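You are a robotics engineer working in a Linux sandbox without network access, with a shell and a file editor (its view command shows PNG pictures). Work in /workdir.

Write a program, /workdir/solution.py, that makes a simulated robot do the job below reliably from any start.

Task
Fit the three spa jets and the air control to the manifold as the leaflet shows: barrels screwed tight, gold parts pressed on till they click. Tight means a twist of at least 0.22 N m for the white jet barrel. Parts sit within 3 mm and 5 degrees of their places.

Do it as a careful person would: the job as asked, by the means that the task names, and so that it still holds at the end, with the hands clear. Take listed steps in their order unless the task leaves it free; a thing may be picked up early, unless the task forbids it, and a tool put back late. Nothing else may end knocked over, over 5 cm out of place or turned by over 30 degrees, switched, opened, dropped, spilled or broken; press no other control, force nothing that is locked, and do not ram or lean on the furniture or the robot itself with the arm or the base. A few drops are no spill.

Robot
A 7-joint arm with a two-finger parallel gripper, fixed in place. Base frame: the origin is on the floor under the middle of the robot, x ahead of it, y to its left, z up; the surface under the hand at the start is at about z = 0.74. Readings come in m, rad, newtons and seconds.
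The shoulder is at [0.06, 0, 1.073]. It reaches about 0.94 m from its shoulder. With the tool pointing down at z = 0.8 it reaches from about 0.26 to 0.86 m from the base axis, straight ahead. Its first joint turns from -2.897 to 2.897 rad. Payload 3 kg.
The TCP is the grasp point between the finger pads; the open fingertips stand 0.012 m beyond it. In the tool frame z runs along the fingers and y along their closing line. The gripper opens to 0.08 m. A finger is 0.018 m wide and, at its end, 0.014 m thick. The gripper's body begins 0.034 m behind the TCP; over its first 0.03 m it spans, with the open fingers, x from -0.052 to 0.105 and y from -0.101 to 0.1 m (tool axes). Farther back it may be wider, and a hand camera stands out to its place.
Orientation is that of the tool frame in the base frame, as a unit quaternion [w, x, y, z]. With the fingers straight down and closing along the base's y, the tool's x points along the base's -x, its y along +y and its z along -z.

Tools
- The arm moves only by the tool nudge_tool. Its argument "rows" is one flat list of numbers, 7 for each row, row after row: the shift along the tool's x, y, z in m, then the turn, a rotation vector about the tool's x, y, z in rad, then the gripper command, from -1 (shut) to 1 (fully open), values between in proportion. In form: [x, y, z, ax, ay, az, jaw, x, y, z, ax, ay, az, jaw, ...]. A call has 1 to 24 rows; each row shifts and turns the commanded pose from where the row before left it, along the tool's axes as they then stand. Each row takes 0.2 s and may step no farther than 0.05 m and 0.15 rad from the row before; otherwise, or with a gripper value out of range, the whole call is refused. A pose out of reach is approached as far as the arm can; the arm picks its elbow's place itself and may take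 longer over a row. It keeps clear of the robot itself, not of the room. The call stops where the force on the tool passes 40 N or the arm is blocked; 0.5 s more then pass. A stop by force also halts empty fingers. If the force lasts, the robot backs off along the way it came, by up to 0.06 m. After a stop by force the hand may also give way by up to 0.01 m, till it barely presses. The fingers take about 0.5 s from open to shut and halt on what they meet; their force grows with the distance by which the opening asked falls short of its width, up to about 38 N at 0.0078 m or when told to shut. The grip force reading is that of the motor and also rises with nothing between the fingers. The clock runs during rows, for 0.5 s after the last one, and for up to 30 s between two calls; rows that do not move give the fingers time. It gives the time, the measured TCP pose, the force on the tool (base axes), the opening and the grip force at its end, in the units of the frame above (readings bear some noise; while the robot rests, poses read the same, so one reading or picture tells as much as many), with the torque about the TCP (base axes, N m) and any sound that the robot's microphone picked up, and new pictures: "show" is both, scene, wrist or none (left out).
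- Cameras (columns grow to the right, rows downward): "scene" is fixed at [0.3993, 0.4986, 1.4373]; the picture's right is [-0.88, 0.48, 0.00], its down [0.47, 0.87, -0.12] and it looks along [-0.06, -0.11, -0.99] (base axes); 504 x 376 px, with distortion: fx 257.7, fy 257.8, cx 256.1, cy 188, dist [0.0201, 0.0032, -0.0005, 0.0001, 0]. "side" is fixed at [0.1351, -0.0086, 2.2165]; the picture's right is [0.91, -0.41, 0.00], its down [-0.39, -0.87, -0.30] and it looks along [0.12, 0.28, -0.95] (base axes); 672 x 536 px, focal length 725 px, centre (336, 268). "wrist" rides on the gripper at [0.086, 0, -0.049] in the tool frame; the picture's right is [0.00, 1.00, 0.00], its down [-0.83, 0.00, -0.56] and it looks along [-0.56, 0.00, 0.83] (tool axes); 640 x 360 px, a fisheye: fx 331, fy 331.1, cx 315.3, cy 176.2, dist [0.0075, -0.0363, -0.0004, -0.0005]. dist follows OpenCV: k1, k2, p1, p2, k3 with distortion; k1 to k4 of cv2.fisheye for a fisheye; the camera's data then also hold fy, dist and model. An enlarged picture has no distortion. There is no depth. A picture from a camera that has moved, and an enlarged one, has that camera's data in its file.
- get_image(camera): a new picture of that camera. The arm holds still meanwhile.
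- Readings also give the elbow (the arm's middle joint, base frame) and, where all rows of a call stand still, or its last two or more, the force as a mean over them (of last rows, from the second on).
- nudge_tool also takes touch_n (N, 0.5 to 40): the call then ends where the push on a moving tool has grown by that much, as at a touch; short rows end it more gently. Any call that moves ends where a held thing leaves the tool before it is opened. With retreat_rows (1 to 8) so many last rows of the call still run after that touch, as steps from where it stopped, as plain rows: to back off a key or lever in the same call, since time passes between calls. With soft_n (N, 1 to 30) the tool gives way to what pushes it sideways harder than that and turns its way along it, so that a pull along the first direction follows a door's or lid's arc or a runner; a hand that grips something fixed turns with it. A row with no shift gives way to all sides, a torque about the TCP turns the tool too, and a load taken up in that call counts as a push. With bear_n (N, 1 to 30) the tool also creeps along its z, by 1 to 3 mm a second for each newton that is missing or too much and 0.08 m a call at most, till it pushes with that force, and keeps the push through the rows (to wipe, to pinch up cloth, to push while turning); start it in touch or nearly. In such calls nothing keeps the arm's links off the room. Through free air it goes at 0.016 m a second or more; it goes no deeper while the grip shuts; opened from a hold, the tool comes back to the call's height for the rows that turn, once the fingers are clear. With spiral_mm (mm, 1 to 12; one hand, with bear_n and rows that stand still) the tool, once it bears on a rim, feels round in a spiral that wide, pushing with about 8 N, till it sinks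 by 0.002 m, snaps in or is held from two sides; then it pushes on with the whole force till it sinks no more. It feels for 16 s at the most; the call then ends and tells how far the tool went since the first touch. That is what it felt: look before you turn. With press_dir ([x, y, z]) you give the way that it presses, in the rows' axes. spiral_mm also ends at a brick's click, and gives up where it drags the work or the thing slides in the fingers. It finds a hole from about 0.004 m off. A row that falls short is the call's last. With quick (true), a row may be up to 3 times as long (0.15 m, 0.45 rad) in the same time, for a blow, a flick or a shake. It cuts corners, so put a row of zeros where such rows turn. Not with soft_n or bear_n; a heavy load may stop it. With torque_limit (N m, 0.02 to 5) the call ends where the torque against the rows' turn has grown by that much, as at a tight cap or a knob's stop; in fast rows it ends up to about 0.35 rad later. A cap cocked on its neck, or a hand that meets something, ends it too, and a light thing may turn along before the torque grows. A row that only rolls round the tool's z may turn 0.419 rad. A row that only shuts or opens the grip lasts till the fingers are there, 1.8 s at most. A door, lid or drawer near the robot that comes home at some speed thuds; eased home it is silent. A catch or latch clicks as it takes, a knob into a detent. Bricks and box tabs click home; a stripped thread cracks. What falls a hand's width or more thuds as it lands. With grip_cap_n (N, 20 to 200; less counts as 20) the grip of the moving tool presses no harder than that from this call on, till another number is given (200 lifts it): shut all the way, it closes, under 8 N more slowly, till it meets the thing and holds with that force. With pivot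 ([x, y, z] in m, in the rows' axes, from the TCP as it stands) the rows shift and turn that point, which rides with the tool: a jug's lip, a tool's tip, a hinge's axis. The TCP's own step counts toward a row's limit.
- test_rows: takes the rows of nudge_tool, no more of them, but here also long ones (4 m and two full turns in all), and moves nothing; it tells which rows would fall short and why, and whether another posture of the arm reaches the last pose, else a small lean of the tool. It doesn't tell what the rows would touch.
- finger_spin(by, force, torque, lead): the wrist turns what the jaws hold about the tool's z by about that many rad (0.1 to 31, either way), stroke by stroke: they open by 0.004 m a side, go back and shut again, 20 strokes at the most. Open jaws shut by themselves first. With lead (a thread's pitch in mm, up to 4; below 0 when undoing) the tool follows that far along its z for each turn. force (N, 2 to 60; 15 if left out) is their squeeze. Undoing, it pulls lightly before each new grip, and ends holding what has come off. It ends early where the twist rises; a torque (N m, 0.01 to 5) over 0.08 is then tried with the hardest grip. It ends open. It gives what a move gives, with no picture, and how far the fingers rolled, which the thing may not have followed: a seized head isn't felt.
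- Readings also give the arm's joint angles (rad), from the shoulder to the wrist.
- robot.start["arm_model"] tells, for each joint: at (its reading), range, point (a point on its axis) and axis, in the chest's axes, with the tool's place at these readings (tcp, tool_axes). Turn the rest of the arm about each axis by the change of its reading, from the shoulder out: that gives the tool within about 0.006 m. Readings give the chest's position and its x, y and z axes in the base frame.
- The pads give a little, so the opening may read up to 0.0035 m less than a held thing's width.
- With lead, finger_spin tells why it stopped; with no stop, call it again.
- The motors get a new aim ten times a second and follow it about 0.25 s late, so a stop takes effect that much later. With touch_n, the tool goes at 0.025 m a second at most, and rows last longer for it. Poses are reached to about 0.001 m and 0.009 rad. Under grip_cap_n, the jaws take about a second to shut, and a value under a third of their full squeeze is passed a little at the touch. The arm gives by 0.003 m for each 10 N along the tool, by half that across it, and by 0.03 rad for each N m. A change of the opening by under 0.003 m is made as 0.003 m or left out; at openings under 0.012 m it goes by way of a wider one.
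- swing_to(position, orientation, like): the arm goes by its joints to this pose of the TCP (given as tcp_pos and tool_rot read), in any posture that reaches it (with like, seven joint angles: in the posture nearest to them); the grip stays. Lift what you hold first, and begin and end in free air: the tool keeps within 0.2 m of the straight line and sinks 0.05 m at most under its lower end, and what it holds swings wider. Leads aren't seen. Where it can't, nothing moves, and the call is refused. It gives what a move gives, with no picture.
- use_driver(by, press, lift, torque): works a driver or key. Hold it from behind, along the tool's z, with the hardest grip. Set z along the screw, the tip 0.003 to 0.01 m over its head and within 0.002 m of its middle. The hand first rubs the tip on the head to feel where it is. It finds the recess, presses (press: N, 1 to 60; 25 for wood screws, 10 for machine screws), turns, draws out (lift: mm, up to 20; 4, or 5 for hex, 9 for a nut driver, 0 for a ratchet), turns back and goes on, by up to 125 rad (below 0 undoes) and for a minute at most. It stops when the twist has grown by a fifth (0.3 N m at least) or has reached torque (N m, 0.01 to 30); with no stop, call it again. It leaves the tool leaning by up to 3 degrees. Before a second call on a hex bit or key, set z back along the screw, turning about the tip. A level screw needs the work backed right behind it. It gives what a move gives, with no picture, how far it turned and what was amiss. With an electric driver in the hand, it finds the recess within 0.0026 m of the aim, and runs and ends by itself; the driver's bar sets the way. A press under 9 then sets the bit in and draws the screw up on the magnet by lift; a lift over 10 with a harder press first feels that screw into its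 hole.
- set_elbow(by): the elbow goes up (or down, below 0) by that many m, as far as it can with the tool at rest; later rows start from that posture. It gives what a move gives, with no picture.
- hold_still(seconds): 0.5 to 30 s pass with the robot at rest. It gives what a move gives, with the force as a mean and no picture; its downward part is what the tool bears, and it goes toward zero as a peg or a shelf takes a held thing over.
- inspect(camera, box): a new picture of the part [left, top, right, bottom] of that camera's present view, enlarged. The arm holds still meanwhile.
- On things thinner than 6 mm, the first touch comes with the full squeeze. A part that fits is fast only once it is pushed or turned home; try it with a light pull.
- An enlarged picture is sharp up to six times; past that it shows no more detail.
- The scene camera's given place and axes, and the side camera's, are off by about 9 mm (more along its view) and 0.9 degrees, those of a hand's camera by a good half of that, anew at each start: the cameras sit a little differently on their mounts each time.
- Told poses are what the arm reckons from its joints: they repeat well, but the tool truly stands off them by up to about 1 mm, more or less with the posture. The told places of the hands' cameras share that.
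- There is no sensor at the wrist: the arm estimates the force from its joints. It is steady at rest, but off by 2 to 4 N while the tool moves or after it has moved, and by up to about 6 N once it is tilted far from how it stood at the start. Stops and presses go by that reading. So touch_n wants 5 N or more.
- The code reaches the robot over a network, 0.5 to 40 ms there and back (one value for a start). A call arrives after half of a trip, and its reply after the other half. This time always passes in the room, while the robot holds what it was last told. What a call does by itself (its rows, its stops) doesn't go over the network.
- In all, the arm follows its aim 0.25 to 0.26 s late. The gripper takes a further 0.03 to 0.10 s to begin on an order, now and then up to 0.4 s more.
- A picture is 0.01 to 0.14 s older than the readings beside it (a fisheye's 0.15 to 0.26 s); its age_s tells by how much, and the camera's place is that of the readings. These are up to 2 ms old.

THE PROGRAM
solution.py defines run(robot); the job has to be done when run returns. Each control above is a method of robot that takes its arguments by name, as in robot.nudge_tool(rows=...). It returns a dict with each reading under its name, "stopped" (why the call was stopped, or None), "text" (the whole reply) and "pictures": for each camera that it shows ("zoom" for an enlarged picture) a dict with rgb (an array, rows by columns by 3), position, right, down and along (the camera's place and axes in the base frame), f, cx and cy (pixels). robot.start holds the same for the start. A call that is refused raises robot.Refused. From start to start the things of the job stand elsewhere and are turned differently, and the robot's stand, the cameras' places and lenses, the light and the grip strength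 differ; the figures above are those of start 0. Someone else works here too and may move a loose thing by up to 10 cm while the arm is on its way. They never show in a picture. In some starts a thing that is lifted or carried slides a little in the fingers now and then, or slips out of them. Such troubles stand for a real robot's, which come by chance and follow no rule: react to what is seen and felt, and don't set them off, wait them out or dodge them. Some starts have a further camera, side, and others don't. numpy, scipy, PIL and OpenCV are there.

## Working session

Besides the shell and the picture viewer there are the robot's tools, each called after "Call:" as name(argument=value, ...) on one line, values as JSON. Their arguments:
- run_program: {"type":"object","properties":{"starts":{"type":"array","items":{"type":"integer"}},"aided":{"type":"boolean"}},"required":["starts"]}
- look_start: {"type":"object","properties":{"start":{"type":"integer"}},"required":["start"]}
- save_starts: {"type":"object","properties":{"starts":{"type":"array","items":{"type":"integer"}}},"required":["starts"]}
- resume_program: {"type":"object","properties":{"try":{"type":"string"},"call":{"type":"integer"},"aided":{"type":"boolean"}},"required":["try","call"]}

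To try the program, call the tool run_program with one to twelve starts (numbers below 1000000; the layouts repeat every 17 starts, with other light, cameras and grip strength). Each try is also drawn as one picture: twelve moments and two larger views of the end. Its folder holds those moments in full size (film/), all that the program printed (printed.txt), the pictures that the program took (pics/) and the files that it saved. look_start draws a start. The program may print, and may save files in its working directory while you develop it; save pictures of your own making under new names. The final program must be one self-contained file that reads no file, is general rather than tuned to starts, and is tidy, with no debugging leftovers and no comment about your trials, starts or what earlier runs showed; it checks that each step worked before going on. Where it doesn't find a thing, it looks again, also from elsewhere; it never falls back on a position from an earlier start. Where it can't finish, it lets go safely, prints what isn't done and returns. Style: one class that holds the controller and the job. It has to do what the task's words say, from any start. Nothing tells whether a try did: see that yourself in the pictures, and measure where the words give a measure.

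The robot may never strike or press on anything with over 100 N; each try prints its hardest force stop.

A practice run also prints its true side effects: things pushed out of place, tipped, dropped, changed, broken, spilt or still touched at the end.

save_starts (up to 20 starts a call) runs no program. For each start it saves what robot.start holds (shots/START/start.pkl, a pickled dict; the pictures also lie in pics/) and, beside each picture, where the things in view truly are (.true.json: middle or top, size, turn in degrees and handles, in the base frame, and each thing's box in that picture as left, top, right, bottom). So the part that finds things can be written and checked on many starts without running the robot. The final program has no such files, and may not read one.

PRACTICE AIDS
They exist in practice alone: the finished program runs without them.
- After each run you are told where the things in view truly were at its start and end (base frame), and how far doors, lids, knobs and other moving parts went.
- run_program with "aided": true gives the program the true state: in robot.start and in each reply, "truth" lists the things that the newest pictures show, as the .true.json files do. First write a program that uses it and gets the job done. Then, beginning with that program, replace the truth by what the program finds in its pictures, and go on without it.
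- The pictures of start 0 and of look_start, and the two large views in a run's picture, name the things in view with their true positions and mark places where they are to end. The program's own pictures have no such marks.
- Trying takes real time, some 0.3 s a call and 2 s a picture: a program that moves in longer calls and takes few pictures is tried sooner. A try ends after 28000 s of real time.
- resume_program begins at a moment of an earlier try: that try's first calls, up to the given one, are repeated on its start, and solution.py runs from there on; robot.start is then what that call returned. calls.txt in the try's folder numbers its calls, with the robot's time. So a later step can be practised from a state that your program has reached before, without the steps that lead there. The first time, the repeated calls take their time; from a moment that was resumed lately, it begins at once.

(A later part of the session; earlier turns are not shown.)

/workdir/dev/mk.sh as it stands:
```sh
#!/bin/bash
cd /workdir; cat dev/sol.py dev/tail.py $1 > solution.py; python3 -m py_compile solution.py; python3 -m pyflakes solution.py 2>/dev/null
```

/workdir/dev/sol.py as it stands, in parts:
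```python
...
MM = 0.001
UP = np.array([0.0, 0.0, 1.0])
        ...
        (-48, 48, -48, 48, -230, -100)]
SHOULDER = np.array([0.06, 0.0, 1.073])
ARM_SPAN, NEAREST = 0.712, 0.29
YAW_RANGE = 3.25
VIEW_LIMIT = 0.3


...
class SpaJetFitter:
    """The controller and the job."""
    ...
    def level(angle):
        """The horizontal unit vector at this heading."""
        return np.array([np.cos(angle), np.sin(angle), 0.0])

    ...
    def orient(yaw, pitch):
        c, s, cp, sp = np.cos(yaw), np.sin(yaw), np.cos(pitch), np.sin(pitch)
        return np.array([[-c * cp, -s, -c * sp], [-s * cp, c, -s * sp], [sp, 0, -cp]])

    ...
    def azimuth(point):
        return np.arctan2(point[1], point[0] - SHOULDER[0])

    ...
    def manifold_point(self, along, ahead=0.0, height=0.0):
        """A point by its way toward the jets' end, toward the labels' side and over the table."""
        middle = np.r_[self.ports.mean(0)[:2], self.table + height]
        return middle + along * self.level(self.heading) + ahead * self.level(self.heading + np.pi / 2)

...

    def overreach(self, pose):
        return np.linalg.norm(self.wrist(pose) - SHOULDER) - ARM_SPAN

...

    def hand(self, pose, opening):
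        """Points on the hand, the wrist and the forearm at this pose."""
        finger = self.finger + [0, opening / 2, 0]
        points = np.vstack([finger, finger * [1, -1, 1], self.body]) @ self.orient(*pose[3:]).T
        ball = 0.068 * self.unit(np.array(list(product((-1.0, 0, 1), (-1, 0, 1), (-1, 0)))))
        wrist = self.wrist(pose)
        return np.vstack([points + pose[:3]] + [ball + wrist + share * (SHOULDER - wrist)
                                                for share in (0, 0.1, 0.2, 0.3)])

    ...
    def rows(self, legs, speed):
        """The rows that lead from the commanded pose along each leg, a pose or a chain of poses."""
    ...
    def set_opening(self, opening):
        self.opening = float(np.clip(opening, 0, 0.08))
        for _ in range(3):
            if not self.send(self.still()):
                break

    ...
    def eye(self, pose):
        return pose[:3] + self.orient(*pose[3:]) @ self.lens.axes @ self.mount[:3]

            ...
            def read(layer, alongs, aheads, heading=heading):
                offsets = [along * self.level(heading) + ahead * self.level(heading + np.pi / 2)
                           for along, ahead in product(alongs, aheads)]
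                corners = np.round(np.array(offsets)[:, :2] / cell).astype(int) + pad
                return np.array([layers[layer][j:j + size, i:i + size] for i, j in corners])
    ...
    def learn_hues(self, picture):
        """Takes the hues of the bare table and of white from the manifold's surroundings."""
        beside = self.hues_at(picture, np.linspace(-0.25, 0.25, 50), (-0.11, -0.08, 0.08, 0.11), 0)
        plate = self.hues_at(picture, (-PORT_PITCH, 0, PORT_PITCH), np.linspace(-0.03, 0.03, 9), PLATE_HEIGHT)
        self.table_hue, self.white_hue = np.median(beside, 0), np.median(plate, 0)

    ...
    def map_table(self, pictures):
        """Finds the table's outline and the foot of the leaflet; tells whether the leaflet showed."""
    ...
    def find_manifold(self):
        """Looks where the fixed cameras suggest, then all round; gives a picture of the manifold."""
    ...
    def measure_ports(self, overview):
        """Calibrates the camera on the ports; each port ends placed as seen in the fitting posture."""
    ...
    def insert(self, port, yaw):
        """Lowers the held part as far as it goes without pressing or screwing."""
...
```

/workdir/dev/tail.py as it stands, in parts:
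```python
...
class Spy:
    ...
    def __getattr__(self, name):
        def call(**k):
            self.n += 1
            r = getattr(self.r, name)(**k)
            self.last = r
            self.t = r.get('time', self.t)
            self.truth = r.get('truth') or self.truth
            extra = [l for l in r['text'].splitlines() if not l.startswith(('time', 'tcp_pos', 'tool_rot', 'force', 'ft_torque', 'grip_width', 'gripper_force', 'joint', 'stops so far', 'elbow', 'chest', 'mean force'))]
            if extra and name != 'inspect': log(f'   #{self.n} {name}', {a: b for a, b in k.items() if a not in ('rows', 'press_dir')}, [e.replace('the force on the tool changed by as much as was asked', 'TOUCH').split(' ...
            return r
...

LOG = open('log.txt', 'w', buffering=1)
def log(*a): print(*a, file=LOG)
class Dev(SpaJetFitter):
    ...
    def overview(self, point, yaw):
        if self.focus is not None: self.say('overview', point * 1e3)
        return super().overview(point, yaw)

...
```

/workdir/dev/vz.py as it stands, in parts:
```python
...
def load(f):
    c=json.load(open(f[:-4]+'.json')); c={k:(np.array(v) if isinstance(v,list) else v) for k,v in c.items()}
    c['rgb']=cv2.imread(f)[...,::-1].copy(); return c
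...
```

View /workdir/runs/027_start7/film.png

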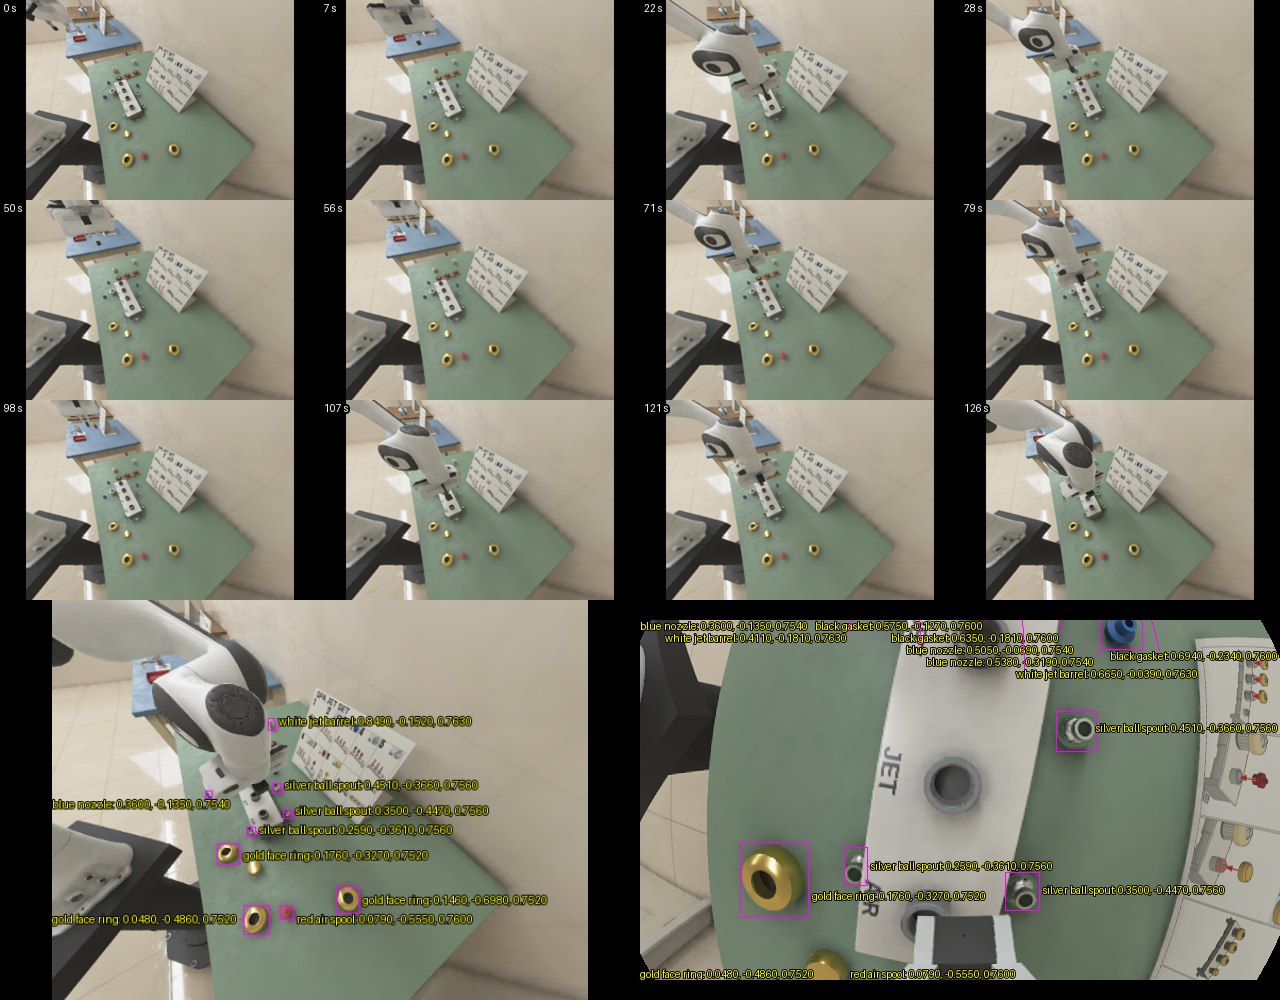

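```bash
cd /workdir && ls shots | tr '\n' ' '; python3 - <<'EOF'
import pickle,glob,numpy as np
np.set_printoptions(precision=2,suppress=True,linewidth=200)
for s in sorted(int(x.split('/')[-1]) for x in glob.glob('shots/*')):
    st=pickle.load(open(f'shots/{s}/start.pkl','rb'))
    if s<17: print(s, np.array(st['tcp_pos']), np.array(st['joint angles']), np.array(st['elbow']), np.array(st['chest position']))
st=pickle.load(open('shots/7/start.pkl','rb')); print(st['arm_model'])
EOF
grep -h "out of reach" runs/027_start{9,10}/log.txt | sed 's/.*approached as far as the arm can: row [0-9]* (row [0-9]*: //' | cut -c1-45 | sort | uniq -c
```

```text
0 1 10 11 12 13 14 15 16 2 3 4 5 6 7 8 9 0 [0.18 0.45 1.07] [ 1.3  -0.23  0.01  2.34  0.    1.04  1.31] [0.06 0.01 1.4 ] [ 0.   -0.    1.07]
1 [0.28 0.38 1.02] [ 1.03 -0.26  0.01  2.5   0.    0.9   1.04] [ 0.06 -0.    1.4 ] [0.   0.   1.07]
2 [0.22 0.48 1.03] [ 1.22 -0.07  0.02  2.26  0.    0.95  1.24] [0.08 0.06 1.39] [-0.   -0.    1.07]
3 [0.17 0.44 1.03] [ 1.32 -0.21  0.01  2.43  0.    0.93  1.32] [0.06 0.01 1.4 ] [-0.   -0.    1.07]
4 [0.2  0.51 1.09] [ 1.29 -0.07  0.01  2.1   0.    1.11  1.3 ] [0.08 0.06 1.39] [0.   0.   1.07]
5 [0.1  0.39 1.02] [ 1.3  -0.41  0.18  2.64  0.09  0.91  1.41] [ 0.03 -0.05  1.39] [ 0.   -0.    1.07]
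6 [0.45 0.19 1.04] [ 0.42 -0.31  0.02  2.5   0.01  0.95  0.44] [ 0.04 -0.01  1.4 ] [ 0.   -0.    1.07]
7 [0.55 0.07 1.09] [ 0.15 -0.17  0.    2.21  0.    1.1   0.15] [0.09 0.   1.4 ] [-0.   -0.    1.07]
8 [0.08 0.45 1.09] [ 1.15 -0.31  0.34  2.34  0.12  1.1   1.43] [ 0.03 -0.01  1.4 ] [-0.   -0.    1.07]
9 [-0.06  0.48  1.03] [ 0.61 -0.31  1.15  2.31  0.34  0.99  1.55] [-0.04  0.02  1.38] [-0.   -0.    1.07]
10 [0.38 0.   1.07] [ 0.19 -0.75 -0.16  2.74 -0.12  1.15  0.12] [-0.09 -0.04  1.36] [ 0.   -0.    1.07]
11 [ 0.52 -0.02  1.09] [-0.03 -0.27 -0.02  2.31 -0.01  1.1  -0.05] [ 0.05 -0.    1.4 ] [ 0.   -0.    1.07]
12 [0.06 0.5  1.05] [ 1.17 -0.13  0.39  2.27  0.06  0.99  1.52] [0.04 0.04 1.4 ] [0.   0.   1.07]
13 [0.39 0.25 1.07] [ 0.63 -0.41  0.01  2.5   0.    1.05  0.64] [ 0.02 -0.03  1.4 ] [-0.   -0.    1.07]
14 [0.4  0.04 1.09] [ 0.17 -0.68 -0.03  2.65 -0.02  1.16  0.15] [-0.07 -0.02  1.37] [ 0.   -0.    1.07]
15 [0.46 0.23 1.05] [ 0.51 -0.24  0.01  2.4   0.01  0.99  0.53] [0.06 0.   1.4 ] [-0.    0.    1.07]
16 [0.24 0.49 1.09] [ 1.21 -0.1   0.01  2.14  0.    1.1   1.23] [0.08 0.05 1.4 ] [0.   0.   1.07]
{'at': [0.14905, -0.17104, 0.00209, 2.2122, 0.00035, 1.10008, 0.15097], 'range': [[-2.86234, 2.86234], [-1.72788, 1.72788], [-2.86234, 2.86234], [0.10472, 3.03687], [-2.86234, 2.86234], [-0.57596, 3.12414], [-3.64774, 2.07694]], 'point': [[0.06, 0.0, 0.0], [0.06, 0.0, 0.0], [0.0068, -0.008, 0.3114], [0.0872, 0.0043, 0.3254], [0.4625, 0.0614, 0.2249], [0.4625, 0.0614, 0.2249], [0.5496, 0.0746, 0.1179]], 'axis': [[0.0, 0.0, 1.0], [-0.1486, 0.9889, 0.0], [-0.1683, -0.0253, 0.9854], [-0.1506, 0.9886, -0.0004], [0.8812, 0.1341, -0.4533], [-0.1504, 0.9886, -0.0001], [0.0003, 0.0, -1.0]], 'slides': [False, False, False, False, False, False, False], 'tcp': [0.5496, 0.0746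, 0.0179], 'tool_axes': [[-1.0, 0.0001, -0.0003], [0.0001, 1.0, 0.0], [0.0003, 0.0, -1.0]]}
     20 joint 1 at its end (1 is at the shoulder); sh
     36 joint 3, 7 at its end (1 is at the shoulder);
```

```bash
cd /workdir && cut -c1-210 runs/027_start9/log.txt | awk 'NR<=75'
```

```text
#21 t=41 survey ports [[472.3, 298.5, 802.3], [298.7, 472.3, 802.3]] n 17 [('spout', 0.55)] leaflet True
#21 t=41 ===== gasket 1
#26 t=66 up gasket s=0.59 d [-1.   0.3  0. ] ax [ 0. -0.] true-off [-0.2  0.1 -0.3] tilt 0
#26 t=66 take gasket [240.6 598.4 759.3] s=0.78 yaw 2.18 pitch 0.00 room 3
#30 t=73 held [-0.3 -0.   7.7] w=20.6
#35 t=80 set down [175.3 714.7 747.8] tilt 0 pitch 0.00
#37 t=82 things - [('gasket?', [175, 715, 748])] + [('gasket', [171, 721, 742])]
#39 t=85 up gasket s=0.59 d [-1.4  0.2  0. ] ax [ 0. -0.] true-off [ 1.  -0.1 -0.3] tilt 0
#39 t=85 take gasket [170.9 721.  741.5] s=0.87 yaw 2.70 pitch 0.00 room 20
#42 t=90 held [ 0.1 17.8 11.6] w=8.3
#44 t=95 DROP gasket 12/18 along 46 ahead -35 foot over table 104
#45 t=96 SETBACK the gasket slipped out of the fingers
#45 t=96 ===== gasket 1
#47 t=98 things - [('spout?', [299, 231, 757])] + [('spout', [299, 233, 757])]
#51 t=103 loose gasket s=0.28 d [ 1.1 -0.9 -1.4] ax [  1.  -76.9] true-off [-42.8  64.8  -5. ] tilt 36
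#51 t=103 loose gasket s=0.39 d [ 0.7 -0.3 -4.4] ax [ 11.2 -60. ] true-off [-42.4  64.2  -2. ] tilt 36
#51 t=103 overview [357.2 413.7 740.3]
#53 t=117 things - [] + [('gasket', [311, 479, 804])]
#58 t=126 loose gasket s=0.40 d [ 2.5 -2.   5.5] ax [ 3.2 65.9] true-off [1.1 0.8 7.2] tilt 36
#58 t=126 loose gasket s=0.47 d [ 2.  -1.   7.6] ax [170.1 174.8] true-off [ 1.6 -0.2  5.1] tilt 36
#60 t=139 up gasket s=0.37 d [-0.8 -0.5 -0. ] ax [ 9.8 -0.9] true-off [2.4 0.3 5.1] tilt 36
#60 t=139 take gasket [312.1 477.8 809.8] s=0.47 yaw 3.05 pitch -0.10 room 3
#63 t=148 held [0.8 0.  6.3] w=30.9
   #64 nudge_tool {} ['stopped in row 3: the force on the tool passed its limit at 59 N (the readings are from after the stop)'] F [-1.0, -1.3, -3.6] z 823.0
   #65 nudge_tool {} ['stopped in row 2: the force on the tool passed its limit at 44 N (the readings are from after the stop)'] F [2.4, 1.7, 0.7] z 821.0
   #66 nudge_tool {} ['stopped in row 2: the force on the tool passed its limit at 44 N (the readings are from after the stop)'] F [2.0, 2.4, 0.5] z 821.1
   #67 nudge_tool {} ['stopped in row 2: the force on the tool passed its limit at 45 N (the readings are from after the stop)'] F [3.3, 1.7, -1.9] z 821.2
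#67 t=152 SETBACK the hand didn't get to its place
   #68 nudge_tool {} ['stopped in row 2: the force on the tool passed its limit at 47 N (the readings are from after the stop)'] F [3.4, 2.7, -0.3] z 821.4
   #69 nudge_tool {} ['stopped in row 2: the force on the tool passed its limit at 52 N (the readings are from after the stop)'] F [2.5, 2.8, -0.6] z 821.8
   #70 nudge_tool {} ['stopped in row 2: the force on the tool passed its limit at 52 N (the readings are from after the stop)'] F [2.8, -0.2, 1.4] z 822.2
   #71 nudge_tool {} ['stopped in row 2: the force on the tool passed its limit at 44 N (the readings are from after the stop)'] F [3.2, 2.5, 1.0] z 822.3
#71 t=156 ===== gasket 1
   #72 nudge_tool {} ['stopped in row 2: the force on the tool passed its limit at 40 N (the readings are from after the stop)'] F [3.0, 2.6, -0.1] z 822.7
   #73 nudge_tool {} ['stopped in row 2: the force on the tool passed its limit at 40 N (the readings are from after the stop)'] F [2.9, 1.6, -0.6] z 822.9
   #74 nudge_tool {} ['stopped in row 2: the force on the tool passed its limit at 40 N (the readings are from after the stop)'] F [3.1, 1.3, -6.1] z 823.0
   #75 nudge_tool {} ['stopped in row 2: the force on the tool passed its limit at 40 N (the readings are from after the stop)'] F [2.5, 0.0, -3.7] z 823.2
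#75 t=160 SETBACK the hand didn't get to its place
#75 t=160 ===== gasket 1
   #76 nudge_tool {} ['stopped in row 3: the force on the tool passed its limit at 44 N (the readings are from after the stop)'] F [3.0, 2.7, -8.3] z 823.9
   #77 nudge_tool {} ['stopped in row 2: the force on the tool passed its limit at 40 N (the readings are from after the stop)'] F [1.8, 0.8, -5.3] z 824.2
   #78 nudge_tool {} ['stopped in row 2: the force on the tool passed its limit at 40 N (the readings are from after the stop)'] F [3.2, 0.9, -5.6] z 824.3
   #79 nudge_tool {} ['stopped in row 2: the force on the tool passed its limit at 40 N (the readings are from after the stop)'] F [3.7, 1.6, -7.5] z 824.8
#79 t=164 SETBACK the hand didn't get to its place
   #80 nudge_tool {} ['stopped in row 2: the force on the tool passed its limit at 40 N (the readings are from after the stop)'] F [3.9, -0.2, -7.3] z 825.0
   #81 nudge_tool {} ['stopped in row 2: the force on the tool passed its limit at 40 N (the readings are from after the stop)'] F [2.8, -0.2, -7.6] z 825.3
   #82 nudge_tool {} ['stopped in row 2: the force on the tool passed its limit at 40 N (the readings are from after the stop)'] F [1.9, -0.4, -7.6] z 825.5
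   #83 nudge_tool {} ['stopped in row 2: the force on the tool passed its limit at 55 N (the readings are from after the stop)'] F [4.2, 1.0, -7.4] z 828.1
#83 t=168 ===== gasket 1
   #84 nudge_tool {} ['stopped in row 2: the force on the tool passed its limit at 44 N (the readings are from after the stop)'] F [10.3, -3.4, 4.1] z 831.9
   #88 nudge_tool {'touch_n': 8} ['stopped in row 3: TOUCH'] F [-0.1, -1.1, 0.0] z 767.2
#90 t=179 set down [414.9 566.9 763. ] tilt 0 pitch 0.06
#90 t=179 SETBACK the gasket had shifted in the fingers
#90 t=179 ===== gasket 1
#92 t=182 up gasket s=0.75 d [-0.1 -0.2  0. ] ax [ 0. -0.] true-off [-0.2 -0.1 -0.3] tilt 0
#92 t=182 things - [('gasket?', [415, 567, 763])] + [('barrel?', [432, 573, 763])]
#92 t=182 overview [414.9 566.9 763. ]
#94 t=185 up nozzle s=0.42 d [ 9.3  2.1 -0. ] ax [0. 0.] true-off [-9.8 -2.3 -0.7] tilt 0
#94 t=185 things - [('nozzle', [123, 481, 755]), ('barrel?', [432, 573, 763])] + [('nozzle?', [122, 482, 755])]
#94 t=185 SETBACK the gasket is no longer where it was
#94 t=185 FAILED gasket 1 the gasket couldn't be fitted
#94 t=185 ===== gasket 2
#99 t=193 loose gasket s=0.89 d [-0.1 -0.2  1.2] ax [  0.4 -77.5] true-off [-0.4  0.5 -1.5] tilt 0
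#101 t=197 up gasket s=0.85 d [ 0.1 -0.7 -0. ] ax [-0.  0.] true-off [-0.5  1.2 -1.5] tilt 0
#101 t=197 take gasket [309.2 637.2 758.9] s=0.89 yaw 2.18 pitch 0.00 room 7
#106 t=207 held [-0.6  0.   7.9] w=20.6
#111 t=214 set down [175.3 715.2 747.8] tilt 0 pitch -0.00
#113 t=216 things - [('gasket?', [175, 715, 748])] + [('gasket', [176, 715, 742]), ('spout?', [49, 641, 757])]
#116 t=219 loose gasket s=0.99 d [-0.4  0.1  0.6] ax [179.  133.2] true-off [ 0.4  0.2 -0.9] tilt 0
#118 t=224 up gasket s=0.90 d [-0.1 -0.2  0. ] ax [ 0. -0.] true-off [ 0.5  0.4 -0.9] tilt 0
#118 t=224 take gasket [176.  714.5 741.6] s=0.99 yaw 2.70 pitch 0.00 room 15
#121 t=229 held [ 0.4 17.8 12. ] w=8.2
#123 t=234 DROP gasket 15/16 along 41 ahead -18 foot over table 96
#124 t=235 SETBACK the gasket slipped out of the fingers
#124 t=235 ===== gasket 2
```

```bash
cd /workdir && python3 - <<'EOF'
p='dev/tail.py'; s=open(p).read()
s=s.replace("""            self.last = r
""","""            self.last = r
            if name != 'inspect' and 'joint angles' in r: print(self.n, name, np.round(r['tcp_pos'], 3).tolist(), np.round(r['joint angles'], 2).tolist(), np.round(r['elbow'], 3).tolist(), file=JOINTS)
""").replace("LOG = open('log.txt', 'w', buffering=1)","LOG = open('log.txt', 'w', buffering=1); JOINTS = open('joints.txt', 'w', buffering=1)").replace("[:110] for e","[:170] for e")
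open(p,'w').write(s)
EOF
cat > dev/x.py <<'EOF'
def run(robot):
    job = Dev(Spy(robot))
    send = job.send
    def small(rows, **o):
        for i in range(0, len(rows), 4):
            r = send(rows[i:i+4], **o)
            if r: return r
    job.send = small
    job.set_opening(0)
    try:
        pictures = [job.find_manifold()]
        pictures += [job.overview(job.manifold_point(along), job.heading) for along in (0.38, -0.3)]
        job.learn_hues(pictures[0]); job.map_table(pictures); job.measure_ports(pictures[0])
    except Setback as e: print(e)
    print(job.robot.last['text'])
EOF
dev/mk.sh dev/x.py
```

```text
(no output)
```

Call:
run_program(starts=[7], aided=true)

```text
start 7: the program ran to its end; ended at 50 s after 44 calls; force stops 0; side effects: none; picture: runs/028_start7/film.png
truly, at the start (base frame, m): black gasket middle [0.575, -0.127, 0.76], turned -132.0 degrees; blue nozzle middle [0.36, -0.135, 0.754], turned 26.0 degrees; silver ball spout middle [0.259, -0.361, 0.756], turned -19.0 degrees; black gasket middle [0.635, -0.181, 0.76], turned -132.0 degrees; blue nozzle middle [0.505, -0.069, 0.754], turned -51.0 degrees; silver ball spout middle [0.451, -0.366, 0.756], turned -70.0 degrees; black gasket middle [0.694, -0.234, 0.76], turned -132.0 degrees; blue nozzle middle [0.538, -0.319, 0.754], turned 121.0 degrees; silver ball spout middle [0.35, -0.447, 0.756], turned 88.0 degrees; red air spool middle [0.079, -0.555, 0.76], turned -169.0 degrees; white jet barrel middle [0.411, -0.181, 0.763], turned 72.0 degrees; gold face ring middle [0.048, -0.486, 0.752], turned -146.0 degrees; white jet barrel middle [0.665, -0.039, 0.763], turned 10.0 degrees; gold face ring middle [0.176, -0.327, 0.752], turned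 135.0 degrees; white jet barrel middle [0.849, -0.152, 0.763], turned 100.0 degrees; gold face ring middle [0.146, -0.698, 0.752], turned -162.0 degrees
truly, at the end (base frame, m): black gasket middle [0.575, -0.127, 0.76], turned -132.0 degrees; blue nozzle middle [0.36, -0.135, 0.754], turned 26.0 degrees; silver ball spout middle [0.259, -0.361, 0.756], turned -19.0 degrees; black gasket middle [0.635, -0.181, 0.76], turned -132.0 degrees; blue nozzle middle [0.505, -0.069, 0.754], turned -51.0 degrees; silver ball spout middle [0.451, -0.366, 0.756], turned -70.0 degrees; black gasket middle [0.694, -0.234, 0.76], turned -132.0 degrees; blue nozzle middle [0.538, -0.319, 0.754], turned 121.0 degrees; silver ball spout middle [0.35, -0.447, 0.756], turned 88.0 degrees; red air spool middle [0.079, -0.555, 0.76], turned -169.0 degrees; white jet barrel middle [0.411, -0.181, 0.763], turned 72.0 degrees; gold face ring middle [0.048, -0.486, 0.752], turned -146.0 degrees; white jet barrel middle [0.665, -0.039, 0.763], turned 10.0 degrees; gold face ring middle [0.176, -0.327, 0.752], turned 135.0 degrees; white jet barrel middle [0.849, -0.152, 0.763], turned 100.0 degrees; gold face ring middle [0.146, -0.698, 0.752], turned -162.0 degrees
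the hand didn't get to its place
time: 50.3
tcp_pos: [0.3354, -0.3775, 0.9146]
tool_rot: [-0.11, 0.855, 0.462, 0.21]
force: [-0.9, 1.1, 1.0]
ft_torque: [-0.2, -0.11, -0.23]
grip_width: 0.0
gripper_force: 34.2
joint angles: [-2.855, -1.124, 1.564, 2.238, 1.328, 1.77, 0.243]
elbow: [0.3572, 0.0011, 1.2099]
out of reach, approached as far as the arm can: row 2 (row 2: joint 1 at its end (1 is at the shoulder); short by 0.014 m and 0.07 rad)
joints allow a turn about the tool's z of: [1.745, -3.84]
chest position: [-0.0, -0.0, 1.073]
chest axes: [[1.0, 0.0, 0.0], [0.0, 1.0, 0.0], [0.0, 0.0, 1.0]]
```

```bash
cd /workdir && cat runs/028_start7/joints.txt | cut -c1-150
```

```text
1 nudge_tool [0.55, 0.074, 1.091] [0.15, -0.17, 0.0, 2.21, 0.0, 1.1, 0.15] [0.087, 0.004, 1.398]
2 nudge_tool [0.509, -0.059, 1.091] [0.06, -0.22, -0.16, 2.23, -0.1, 1.27, -0.4] [0.071, -0.012, 1.399]
3 nudge_tool [0.454, -0.238, 1.094] [-0.06, -0.22, -0.33, 2.23, -0.42, 1.29, -1.03] [0.066, -0.027, 1.398]
4 nudge_tool [0.455, -0.237, 1.094] [-0.06, -0.22, -0.32, 2.23, -0.42, 1.29, -1.03] [0.066, -0.027, 1.398]
6 nudge_tool [0.549, -0.131, 1.094] [0.05, -0.02, -0.2, 2.02, -0.3, 1.37, -0.87] [0.134, -0.013, 1.391]
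7 nudge_tool [0.676, 0.014, 1.095] [0.17, 0.38, -0.08, 1.47, -0.21, 1.57, -0.72] [0.251, 0.026, 1.337]
8 nudge_tool [0.676, 0.013, 1.095] [0.17, 0.38, -0.08, 1.47, -0.21, 1.57, -0.72] [0.251, 0.025, 1.337]
10 nudge_tool [0.585, -0.087, 1.094] [0.08, 0.07, -0.15, 1.9, -0.27, 1.4, -0.83] [0.164, -0.004, 1.383]
11 nudge_tool [0.463, -0.222, 1.094] [-0.07, -0.22, -0.29, 2.24, -0.41, 1.28, -1.03] [0.067, -0.024, 1.399]
12 nudge_tool [0.342, -0.356, 1.094] [-0.24, -0.35, -0.49, 2.35, -0.56, 1.18, -1.3] [0.013, -0.029, 1.395]
13 nudge_tool [0.222, -0.492, 1.093] [-0.32, -0.25, -0.79, 2.24, -0.61, 1.03, -1.64] [0.02, -0.048, 1.393]
14 nudge_tool [0.222, -0.492, 1.093] [-0.32, -0.26, -0.79, 2.25, -0.61, 1.02, -1.64] [0.019, -0.048, 1.393]
16 nudge_tool [0.281, -0.425, 0.986] [-0.22, -0.15, -0.83, 2.44, -0.36, 0.8, -1.64] [0.053, -0.061, 1.394]
17 nudge_tool [0.321, -0.381, 0.908] [-0.13, 0.04, -0.83, 2.52, 0.05, 0.59, -1.84] [0.119, -0.069, 1.387]
18 nudge_tool [0.321, -0.381, 0.908] [-0.13, 0.04, -0.83, 2.52, 0.05, 0.59, -1.84] [0.119, -0.069, 1.387]
20 nudge_tool [0.376, -0.32, 0.908] [-0.05, -0.01, -0.74, 2.56, -0.01, 0.58, -1.62] [0.115, -0.059, 1.39]
21 nudge_tool [0.376, -0.32, 0.908] [-0.05, -0.01, -0.74, 2.56, -0.01, 0.58, -1.62] [0.115, -0.059, 1.39]
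23 nudge_tool [0.431, -0.259, 0.908] [0.04, 0.0, -0.65, 2.56, 0.0, 0.59, -1.45] [0.128, -0.047, 1.389]
24 nudge_tool [0.43, -0.259, 0.908] [0.04, 0.0, -0.65, 2.56, 0.0, 0.59, -1.45] [0.127, -0.047, 1.389]
26 nudge_tool [0.486, -0.198, 0.908] [0.12, 0.05, -0.55, 2.5, 0.05, 0.6, -1.31] [0.152, -0.032, 1.385]
27 nudge_tool [0.485, -0.198, 0.908] [0.12, 0.05, -0.55, 2.5, 0.05, 0.6, -1.31] [0.151, -0.033, 1.385]
29 nudge_tool [0.454, -0.206, 0.908] [0.08, -0.04, -0.58, 2.62, 0.14, 0.51, -1.1] [0.12, -0.04, 1.391]
30 nudge_tool [0.414, -0.218, 0.908] [-0.01, -0.16, -0.57, 2.8, 0.18, 0.28, -0.74] [0.078, -0.045, 1.396]
31 nudge_tool [0.373, -0.229, 0.908] [-0.34, -0.21, -0.3, 2.98, 0.09, -0.01, -0.25] [0.062, -0.027, 1.398]
32 nudge_tool [0.352, -0.235, 0.909] [-0.75, -0.22, 0.15, 3.05, 0.19, -0.14, -0.06] [0.077, 0.001, 1.399]
33 nudge_tool [0.352, -0.235, 0.909] [-0.75, -0.22, 0.15, 3.05, 0.19, -0.14, -0.06] [0.077, 0.001, 1.399]
35 nudge_tool [0.361, -0.255, 0.908] [-1.53, -0.3, 1.03, 2.9, 0.48, 0.13, 0.13] [0.128, 0.054, 1.388]
36 nudge_tool [0.374, -0.282, 0.908] [-1.93, -0.35, 1.34, 2.72, 0.41, 0.44, 0.61] [0.167, 0.056, 1.377]
37 nudge_tool [0.386, -0.308, 0.908] [-2.27, -0.31, 1.57, 2.55, 0.46, 0.64, 0.97] [0.185, 0.021, 1.374]
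38 nudge_tool [0.389, -0.314, 0.909] [-2.35, -0.3, 1.64, 2.52, 0.49, 0.67, 1.04] [0.189, 0.013, 1.373]
40 nudge_tool [0.352, -0.358, 0.909] [-2.86, -0.26, 1.89, 2.39, 0.7, 0.94, 0.67] [0.185, -0.046, 1.371]
41 nudge_tool [0.335, -0.377, 0.912] [-2.86, -0.88, 1.65, 2.26, 1.19, 1.55, 0.3] [0.321, -0.009, 1.269]
42 nudge_tool [0.336, -0.378, 0.914] [-2.86, -1.13, 1.56, 2.24, 1.34, 1.77, 0.25] [0.357, 0.001, 1.208]
43 nudge_tool [0.336, -0.378, 0.915] [-2.86, -1.1, 1.57, 2.23, 1.31, 1.75, 0.26] [0.353, -0.001, 1.217]
44 nudge_tool [0.335, -0.378, 0.915] [-2.86, -1.12, 1.56, 2.24, 1.33, 1.77, 0.24] [0.357, 0.001, 1.21]
```

```bash
cd /workdir && cat > dev/x.py <<'EOF'
def run(robot):
    np.set_printoptions(precision=2)
    def show(tag, r): print(tag, r['time'], np.array(r['tcp_pos']), np.array(r['joint angles']), np.array(r['elbow']), [l for l in r['text'].splitlines() if not l.startswith(('time','tcp','tool','force','ft_','grip','joint a','elbow:','chest'))])
    show('start', robot.start)
    show('elbow', robot.set_elbow(by=0.3))
    show('elbow', robot.set_elbow(by=0.3))
    r = robot.hold_still(seconds=0.5)
    w, x, y, z = r['tool_rot']; rot = Rotation.from_quat([x, y, z, w]).as_matrix()
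    print(robot.test_rows(rows=[*(UP * 0.3) @ rot, 0, 0, 0, -1])['text'])
    r = robot.nudge_tool(rows=[*(UP * 0.03) @ rot, 0, 0, 0, -1] * 10); show('up', r)
    show('elbow', robot.set_elbow(by=0.3))
    p = np.array(r['tcp_pos']); az = SpaJetFitter.azimuth(p)
    q = Rotation.from_matrix(SpaJetFitter.orient(az, 0)).as_quat()[[3, 0, 1, 2]]
    goal = SHOULDER + 0.48 * SpaJetFitter.level(az) + 0.03 * UP
    try: show('swing', robot.swing_to(position=goal.tolist(), orientation=q.tolist(), like=[az, -0.2, 0, 2.25, 0, 1.1, 0]))
    except robot.Refused as e: print('refused', e)
EOF
dev/mk.sh dev/x.py; grep -n -m1 "joint 3, 7" runs/027_start10/log.txt | cut -c1-100;  grep -n -m1 "joint 1 at" runs/027_start10/log.txt | cut -c1-100
```

```text
586:   #939 nudge_tool {} ['out of reach, approached as far as the arm can: row 7 (row 7: joint 3, 7
377:   #633 nudge_tool {} ['out of reach, approached as far as the arm can: row 2 (row 2: joint 1 at
```

Call:
resume_program(try="027_start8", call=199)

```text
start 8: the program ran to its end; ended at 372 s after 7 calls; force stops 0; side effects: jet gasket2 is still touched; picture: runs/029_start8/film.png
truly, at the start (base frame, m): black gasket middle [0.157, 0.462, 0.76], turned -32.0 degrees; blue nozzle middle [-0.045, 0.646, 0.754], turned 68.0 degrees; silver ball spout middle [0.598, -0.088, 0.756], turned 149.0 degrees; black gasket middle [0.199, 0.529, 0.76], turned -32.0 degrees; blue nozzle middle [0.282, 0.365, 0.754], turned 114.0 degrees; silver ball spout middle [0.743, 0.054, 0.756], turned 124.0 degrees; black gasket middle [0.242, 0.597, 0.76], turned -32.0 degrees; blue nozzle middle [0.198, 0.376, 0.754], turned -122.0 degrees; silver ball spout middle [0.378, 0.219, 0.756], turned -83.0 degrees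; red air spool middle [0.587, 0.063, 0.76], turned 114.0 degrees; white jet barrel middle [0.318, 0.671, 0.763], turned 74.0 degrees; gold face ring middle [0.685, -0.069, 0.752], turned 11.0 degrees; white jet barrel middle [0.124, 0.614, 0.763], turned 56.0 degrees; gold face ring middle [0.655, 0.245, 0.752], turned 4.0 degrees; white jet barrel middle [0.225, 0.735, 0.763], turned -4.0 degrees; gold face ring middle [0.657, 0.11, 0.752], turned 140.0 degrees
truly, at the end (base frame, m): black gasket middle [0.45, 0.321, 0.804], turned -92.0 degrees; blue nozzle middle [-0.045, 0.646, 0.754], turned 68.0 degrees; silver ball spout middle [0.598, -0.088, 0.756], turned 149.0 degrees; black gasket middle [0.392, 0.379, 0.804], turned 80.0 degrees; blue nozzle middle [0.284, 0.364, 0.754], turned 112.0 degrees; silver ball spout middle [0.743, 0.054, 0.756], turned 124.0 degrees; black gasket middle [0.149, 0.471, 1.096], turned -116.0 degrees; blue nozzle middle [0.198, 0.376, 0.754], turned -122.0 degrees; silver ball spout middle [0.378, 0.219, 0.756], turned -83.0 degrees; red air spool middle [0.587, 0.063, 0.76], turned 114.0 degrees; white jet barrel middle [0.318, 0.671, 0.763], turned 74.0 degrees; gold face ring middle [0.685, -0.069, 0.752], turned 11.0 degrees; white jet barrel middle [0.124, 0.614, 0.763], turned 56.0 degrees; gold face ring middle [0.655, 0.245, 0.752], turned 4.0 degrees; white jet barrel middle [0.225, 0.735, 0.763], turned -4.0 degrees; gold face ring middle [0.657, 0.11, 0.752], turned 140.0 degrees
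start 364.7 [0.16 0.51 0.8 ] [ 2.23  0.64 -0.79  2.21  0.68  0.66  2.07] [-0.04  0.22  1.29] ["out of reach, approached as far as the arm can: row 1 (row 1: the arm would meet the robot's body; short by 0.022 m and 0.0 rad)", "joints allow a turn about the tool's z of: [0.0, -6.283]"]
elbow 365.5 [0.16 0.51 0.8 ] [ 2.23  0.64 -0.79  2.21  0.68  0.66  2.07] [-0.04  0.22  1.29] ['out of reach, approached as far as the arm can: row 1']
elbow 366.4 [0.16 0.51 0.8 ] [ 2.23  0.64 -0.79  2.21  0.68  0.66  2.07] [-0.04  0.22  1.29] ['out of reach, approached as far as the arm can: row 1']
would fall short: row 1 (row 1: the arm would meet the robot's body; short by 0.3 m and 0.0 rad; another posture of the arm reaches the last pose)
up 368.1 [0.16 0.51 0.8 ] [ 2.23  0.64 -0.79  2.21  0.68  0.66  2.07] [-0.04  0.22  1.29] ["out of reach, approached as far as the arm can: row 1 (row 1: the arm would meet the robot's body; short by 0.03 m and 0.0 rad)", "joints allow a turn about the tool's z of: [0.0, -6.283]"]
elbow 368.9 [0.16 0.51 0.8 ] [ 2.23  0.64 -0.79  2.21  0.68  0.66  2.07] [-0.04  0.22  1.29] ['out of reach, approached as far as the arm can: row 1']
swing 372.5 [0.15 0.47 1.1 ] [ 1.39 -0.23 -0.    2.24  0.    1.13  0.01] [0.06 0.01 1.4 ] []
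```

Call:
resume_program(try="028_start7", call=44)

```text
start 7: the program ran to its end; ended at 60 s after 7 calls; force stops 0; side effects: none; picture: runs/030_start7/film.png
truly, at the start (base frame, m): black gasket middle [0.575, -0.127, 0.76], turned -132.0 degrees; blue nozzle middle [0.36, -0.135, 0.754], turned 26.0 degrees; silver ball spout middle [0.259, -0.361, 0.756], turned -19.0 degrees; black gasket middle [0.635, -0.181, 0.76], turned -132.0 degrees; blue nozzle middle [0.505, -0.069, 0.754], turned -51.0 degrees; silver ball spout middle [0.451, -0.366, 0.756], turned -70.0 degrees; black gasket middle [0.694, -0.234, 0.76], turned -132.0 degrees; blue nozzle middle [0.538, -0.319, 0.754], turned 121.0 degrees; silver ball spout middle [0.35, -0.447, 0.756], turned 88.0 degrees; red air spool middle [0.079, -0.555, 0.76], turned -169.0 degrees; white jet barrel middle [0.411, -0.181, 0.763], turned 72.0 degrees; gold face ring middle [0.048, -0.486, 0.752], turned -146.0 degrees; white jet barrel middle [0.665, -0.039, 0.763], turned 10.0 degrees; gold face ring middle [0.176, -0.327, 0.752], turned 135.0 degrees; white jet barrel middle [0.849, -0.152, 0.763], turned 100.0 degrees; gold face ring middle [0.146, -0.698, 0.752], turned -162.0 degrees
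truly, at the end (base frame, m): black gasket middle [0.575, -0.127, 0.76], turned -132.0 degrees; blue nozzle middle [0.36, -0.135, 0.754], turned 26.0 degrees; silver ball spout middle [0.259, -0.361, 0.756], turned -19.0 degrees; black gasket middle [0.635, -0.181, 0.76], turned -132.0 degrees; blue nozzle middle [0.505, -0.069, 0.754], turned -51.0 degrees; silver ball spout middle [0.451, -0.366, 0.756], turned -70.0 degrees; black gasket middle [0.694, -0.234, 0.76], turned -132.0 degrees; blue nozzle middle [0.538, -0.319, 0.754], turned 121.0 degrees; silver ball spout middle [0.35, -0.447, 0.756], turned 88.0 degrees; red air spool middle [0.079, -0.555, 0.76], turned -169.0 degrees; white jet barrel middle [0.411, -0.181, 0.763], turned 72.0 degrees; gold face ring middle [0.048, -0.486, 0.752], turned -146.0 degrees; white jet barrel middle [0.665, -0.039, 0.763], turned 10.0 degrees; gold face ring middle [0.176, -0.327, 0.752], turned 135.0 degrees; white jet barrel middle [0.849, -0.152, 0.763], turned 100.0 degrees; gold face ring middle [0.146, -0.698, 0.752], turned -162.0 degrees
start 50.3 [ 0.34 -0.38  0.91] [-2.85 -1.12  1.56  2.24  1.33  1.77  0.24] [0.36 0.   1.21] ['out of reach, approached as far as the arm can: row 2 (row 2: joint 1 at its end (1 is at the shoulder); short by 0.014 m and 0.07 rad)', "joints allow a turn about the tool's z of: [1.745, -3.84]"]
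elbow 51.3 [ 0.34 -0.38  0.91] [-2.86 -1.01  1.6   2.24  1.27  1.68  0.27] [ 0.34 -0.    1.24] ['out of reach, approached as far as the arm can: row 1']
elbow 52.1 [ 0.34 -0.38  0.91] [-2.85 -0.99  1.61  2.24  1.25  1.66  0.27] [ 0.34 -0.    1.24] ['out of reach, approached as far as the arm can: row 1']
every row is in reach
up 55.8 [ 0.34 -0.38  1.21] [-2.52 -0.47  1.11  1.84  0.73  1.89  0.73] [0.19 0.   1.37] ["joints allow a turn about the tool's z of: [1.571, -4.538]"]
elbow 57.5 [ 0.34 -0.38  1.21] [-1.76 -0.19  0.57  1.88  0.49  1.71  0.94] [ 0.1  -0.02  1.4 ] ['out of reach, approached as far as the arm can: row 1']
swing 59.5 [ 0.34 -0.39  1.1 ] [-0.95 -0.22  0.01  2.23  0.01  1.13 -0.  ] [ 0.07 -0.01  1.4 ] []
```

```bash
cd /workdir && python3 - <<'EOF'
p='dev/sol.py'; s=open(p).read()
def rep(a,b,n=1):
    global s
    assert s.count(a)==n,(a,s.count(a))
    s=s.replace(a,b)
rep('''SHOULDER = np.array([0.06, 0.0, 1.073])
ARM_SPAN, NEAREST = 0.712, 0.29
YAW_RANGE = 3.25
''','''SHOULDER = np.array([0.06, 0.0, 1.073])
UPPER_ARM, FOREARM, FOREARM_KINK = 0.3266, 0.3928, 0.2116
# The wrist's way from the shoulder, the last joint's angle, and the TCP's least way from the base axis.
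ARM_SPAN, ROLL_RANGE, NEAREST = (0.23, 0.712), (-3.4, 1.8), 0.29
''')
a=s.index('    def overreach(self, pose):'); b=s.index('    def hand(self, pose, opening):')
s=s[:a]+'''    def posture(self, pose):
        """With the elbow straight up: the arm's span, the forearm's twist and the last joint's angle."""
        wrist, along = self.wrist(pose), self.orient(*pose[3:])[:, 2]
        span, azimuth = np.linalg.norm(wrist - SHOULDER), self.azimuth(wrist)
        corner = np.arccos(np.clip((FOREARM ** 2 + span ** 2 - UPPER_ARM ** 2) / (2 * FOREARM * span), -1, 1))
        slope = np.arcsin((wrist - SHOULDER)[2] / span) - corner - FOREARM_KINK
        bend = slope - np.arctan2(along[2], along @ self.level(azimuth))
        twist = np.arctan2(along @ self.level(azimuth - np.pi / 2), np.sin(max(bend, 0) + 0.12))
        return span, twist, azimuth - pose[3] + twist * np.cos(bend)

    def reachable(self, pose):
        span, twist, roll = self.posture(pose)
        return (ARM_SPAN[0] < span < ARM_SPAN[1] and abs(twist) < 0.9 and ROLL_RANGE[0] < roll < ROLL_RANGE[1]
                and np.hypot(*pose[:2]) > NEAREST)

    def within_reach(self, pose):
        """The pose, tilted less, drawn in or pushed out as far as the arm needs."""
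        for _ in range(8):
            span, twist, _ = self.posture(pose)
            outward = max(NEAREST - np.hypot(*pose[:2]), ARM_SPAN[0] - span, -0.005) + 0.005
            outward -= 1.2 * max(span - ARM_SPAN[1], 0)
            pose = pose + np.r_[outward * self.level(self.azimuth(pose)), 0, -0.3 * pose[4] * (abs(twist) > 0.9)]
            if abs(outward) < MM and abs(twist) <= 0.9:
                break
        return pose

'''+s[b:]
open(p,'w').write(s)
EOF
cat > dev/t10.py <<'EOF'
import sys; sys.path.insert(0,'/workdir/dev')
from sol import *
import pickle
np.set_printoptions(precision=2,suppress=True,linewidth=200)
st=pickle.load(open('/workdir/shots/7/start.pkl','rb')); j=SpaJetFitter(Record(start=st)); M=st['arm_model']
def fk(q):
    R,p=np.eye(3),np.zeros(3)
    for a,c,d in zip(M['axis'],M['point'],np.array(q)-M['at']):
        r=Rotation.from_rotvec(np.array(a)*d).as_matrix(); c=np.array(c)
        p=p+R@(c-r@c); R=R@r
    return R@M['tcp']+p+[0,0,1.073], R@np.array(M['tool_axes']).T
rng=np.random.default_rng(1)
for _ in range(25):
    az=rng.uniform(-1,1.5); r=rng.uniform(0.33,0.7); pose=np.r_[SHOULDER[:2]+r*j.level(az)[:2],rng.uniform(0.76,0.95),az+rng.uniform(-1.5,3),rng.uniform(-0.5,0.8)]
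    def res(x):
        p,R=fk(np.r_[x[:2],0,x[2:]]); return np.r_[p-pose[:3],0.2*Rotation.from_matrix(R@j.orient(*pose[3:]).T).as_rotvec()]
    x=least_squares(res,[az,0.2,2.2,0,0.7,az-pose[3]]).x
    print(f'r={r:.2f}',pose[2:],x,np.array(j.posture(pose)),j.reachable(pose), f'{np.abs(res(x)).max():.3f}')
EOF
python3 dev/t10.py
```

```text
r=0.68 [ 0.79  3.05 -0.09] [ 0.27  0.83  1.55  0.05  0.84 -2.81] [ 0.62 -0.04 -2.81] True 0.000
r=0.64 [ 0.84  1.03 -0.46] [ 0.03  0.55  1.99  0.88  0.51 -1.77] [ 0.51 -0.77 -1.85] True 0.000
r=0.53 [ 0.82  2.93 -0.11] [ 0.87  0.39  2.25  0.18  0.55 -2.21] [ 0.45 -0.15 -2.22] True 0.000
r=0.38 [ 0.84 -0.45 -0.16] [ 0.05  0.05  2.83 -0.57  0.14  1.07] [0.27 0.41 1.06] True 0.000
r=0.43 [0.85 3.79 0.75] [ 1.05  0.39  2.86  0.37 -0.85 -3.08] [ 0.26  1.05 -2.12] False 0.000
r=0.53 [0.81 0.03 0.76] [0.67 0.69 1.76 0.43 1.36 0.39] [ 0.57 -0.35  0.47] True 0.000
r=0.37 [0.88 2.29 0.3 ] [ 0.29 -0.12  2.83 -0.74  0.41 -1.31] [ 0.27  0.61 -1.21] True 0.000
r=0.34 [ 0.86  1.86 -0.42] [ 0.83  0.09  2.87 -1.45 -0.36  0.45] [ 0.2  -1.17 -1.91] False 0.000
r=0.65 [0.87 0.27 0.59] [0.55 0.93 1.12 0.15 1.67 0.25] [ 0.68 -0.15  0.27] True 0.000
r=0.52 [ 0.9  -0.56  0.57] [0.15 0.38 1.98 0.38 1.25 0.51] [ 0.52 -0.32  0.54] True 0.000
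r=0.62 [ 0.8   2.82 -0.25] [ 0.67  0.68  1.8   0.29  0.82 -2.37] [ 0.57 -0.25 -2.37] True 0.000
r=0.65 [0.92 1.65 0.11] [-0.78  0.43  1.9  -0.11  0.73 -2.35] [ 0.54  0.1  -2.34] True 0.000
r=0.33 [0.88 1.42 0.59] [-0.13 -0.18  2.86 -0.97  0.73 -0.73] [ 0.25  0.77 -0.61] True 0.000
r=0.41 [0.88 1.83 0.75] [-0.14 -0.01  2.71 -1.45  0.69 -0.68] [ 0.28  1.39 -0.36] False 0.000
r=0.51 [ 0.93 -0.22  0.27] [-0.59  0.2   2.16 -0.11  1.03 -0.3 ] [ 0.48  0.1  -0.3 ] True 0.000
r=0.58 [0.93 1.28 0.65] [-0.87  0.21  2.25 -1.13  0.6  -1.21] [ 0.43  1.02 -1.03] False 0.000
r=0.42 [0.91 0.1  0.58] [0.55 0.18 2.27 0.25 1.23 0.3 ] [ 0.45 -0.21  0.31] True 0.000
r=0.64 [ 0.79 -0.66 -0.09] [-0.84  0.66  1.93  0.04  0.47 -0.22] [ 0.54 -0.03 -0.22] True 0.000
r=0.40 [ 0.84 -0.75 -0.16] [ 0.71  0.09  2.72 -0.48  0.35  1.91] [0.31 0.36 1.93] False 0.000
r=0.37 [0.88 0.26 0.44] [ 0.08  0.06  2.52 -0.09  1.01 -0.11] [ 0.38  0.07 -0.11] True 0.000
r=0.49 [0.92 1.98 0.55] [ 0.79  0.17  2.26 -0.61  1.03 -0.79] [ 0.44  0.49 -0.79] True 0.000
r=0.53 [ 0.8   2.84 -0.18] [-0.15  0.5   2.14  0.04  0.69 -3.02] [ 0.49 -0.04 -3.02] True 0.000
r=0.36 [0.81 1.58 0.41] [-0.36  0.12  2.76 -1.32  0.39 -0.68] [ 0.27  1.21 -0.44] False 0.000
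r=0.47 [0.84 0.81 0.09] [-0.67  0.22  2.49 -0.22  0.45 -1.29] [ 0.38  0.17 -1.29] True 0.000
r=0.64 [0.9  0.61 0.08] [ 0.47  0.52  1.78 -0.01  0.92 -0.13] [ 0.57  0.01 -0.13] True 0.000
```

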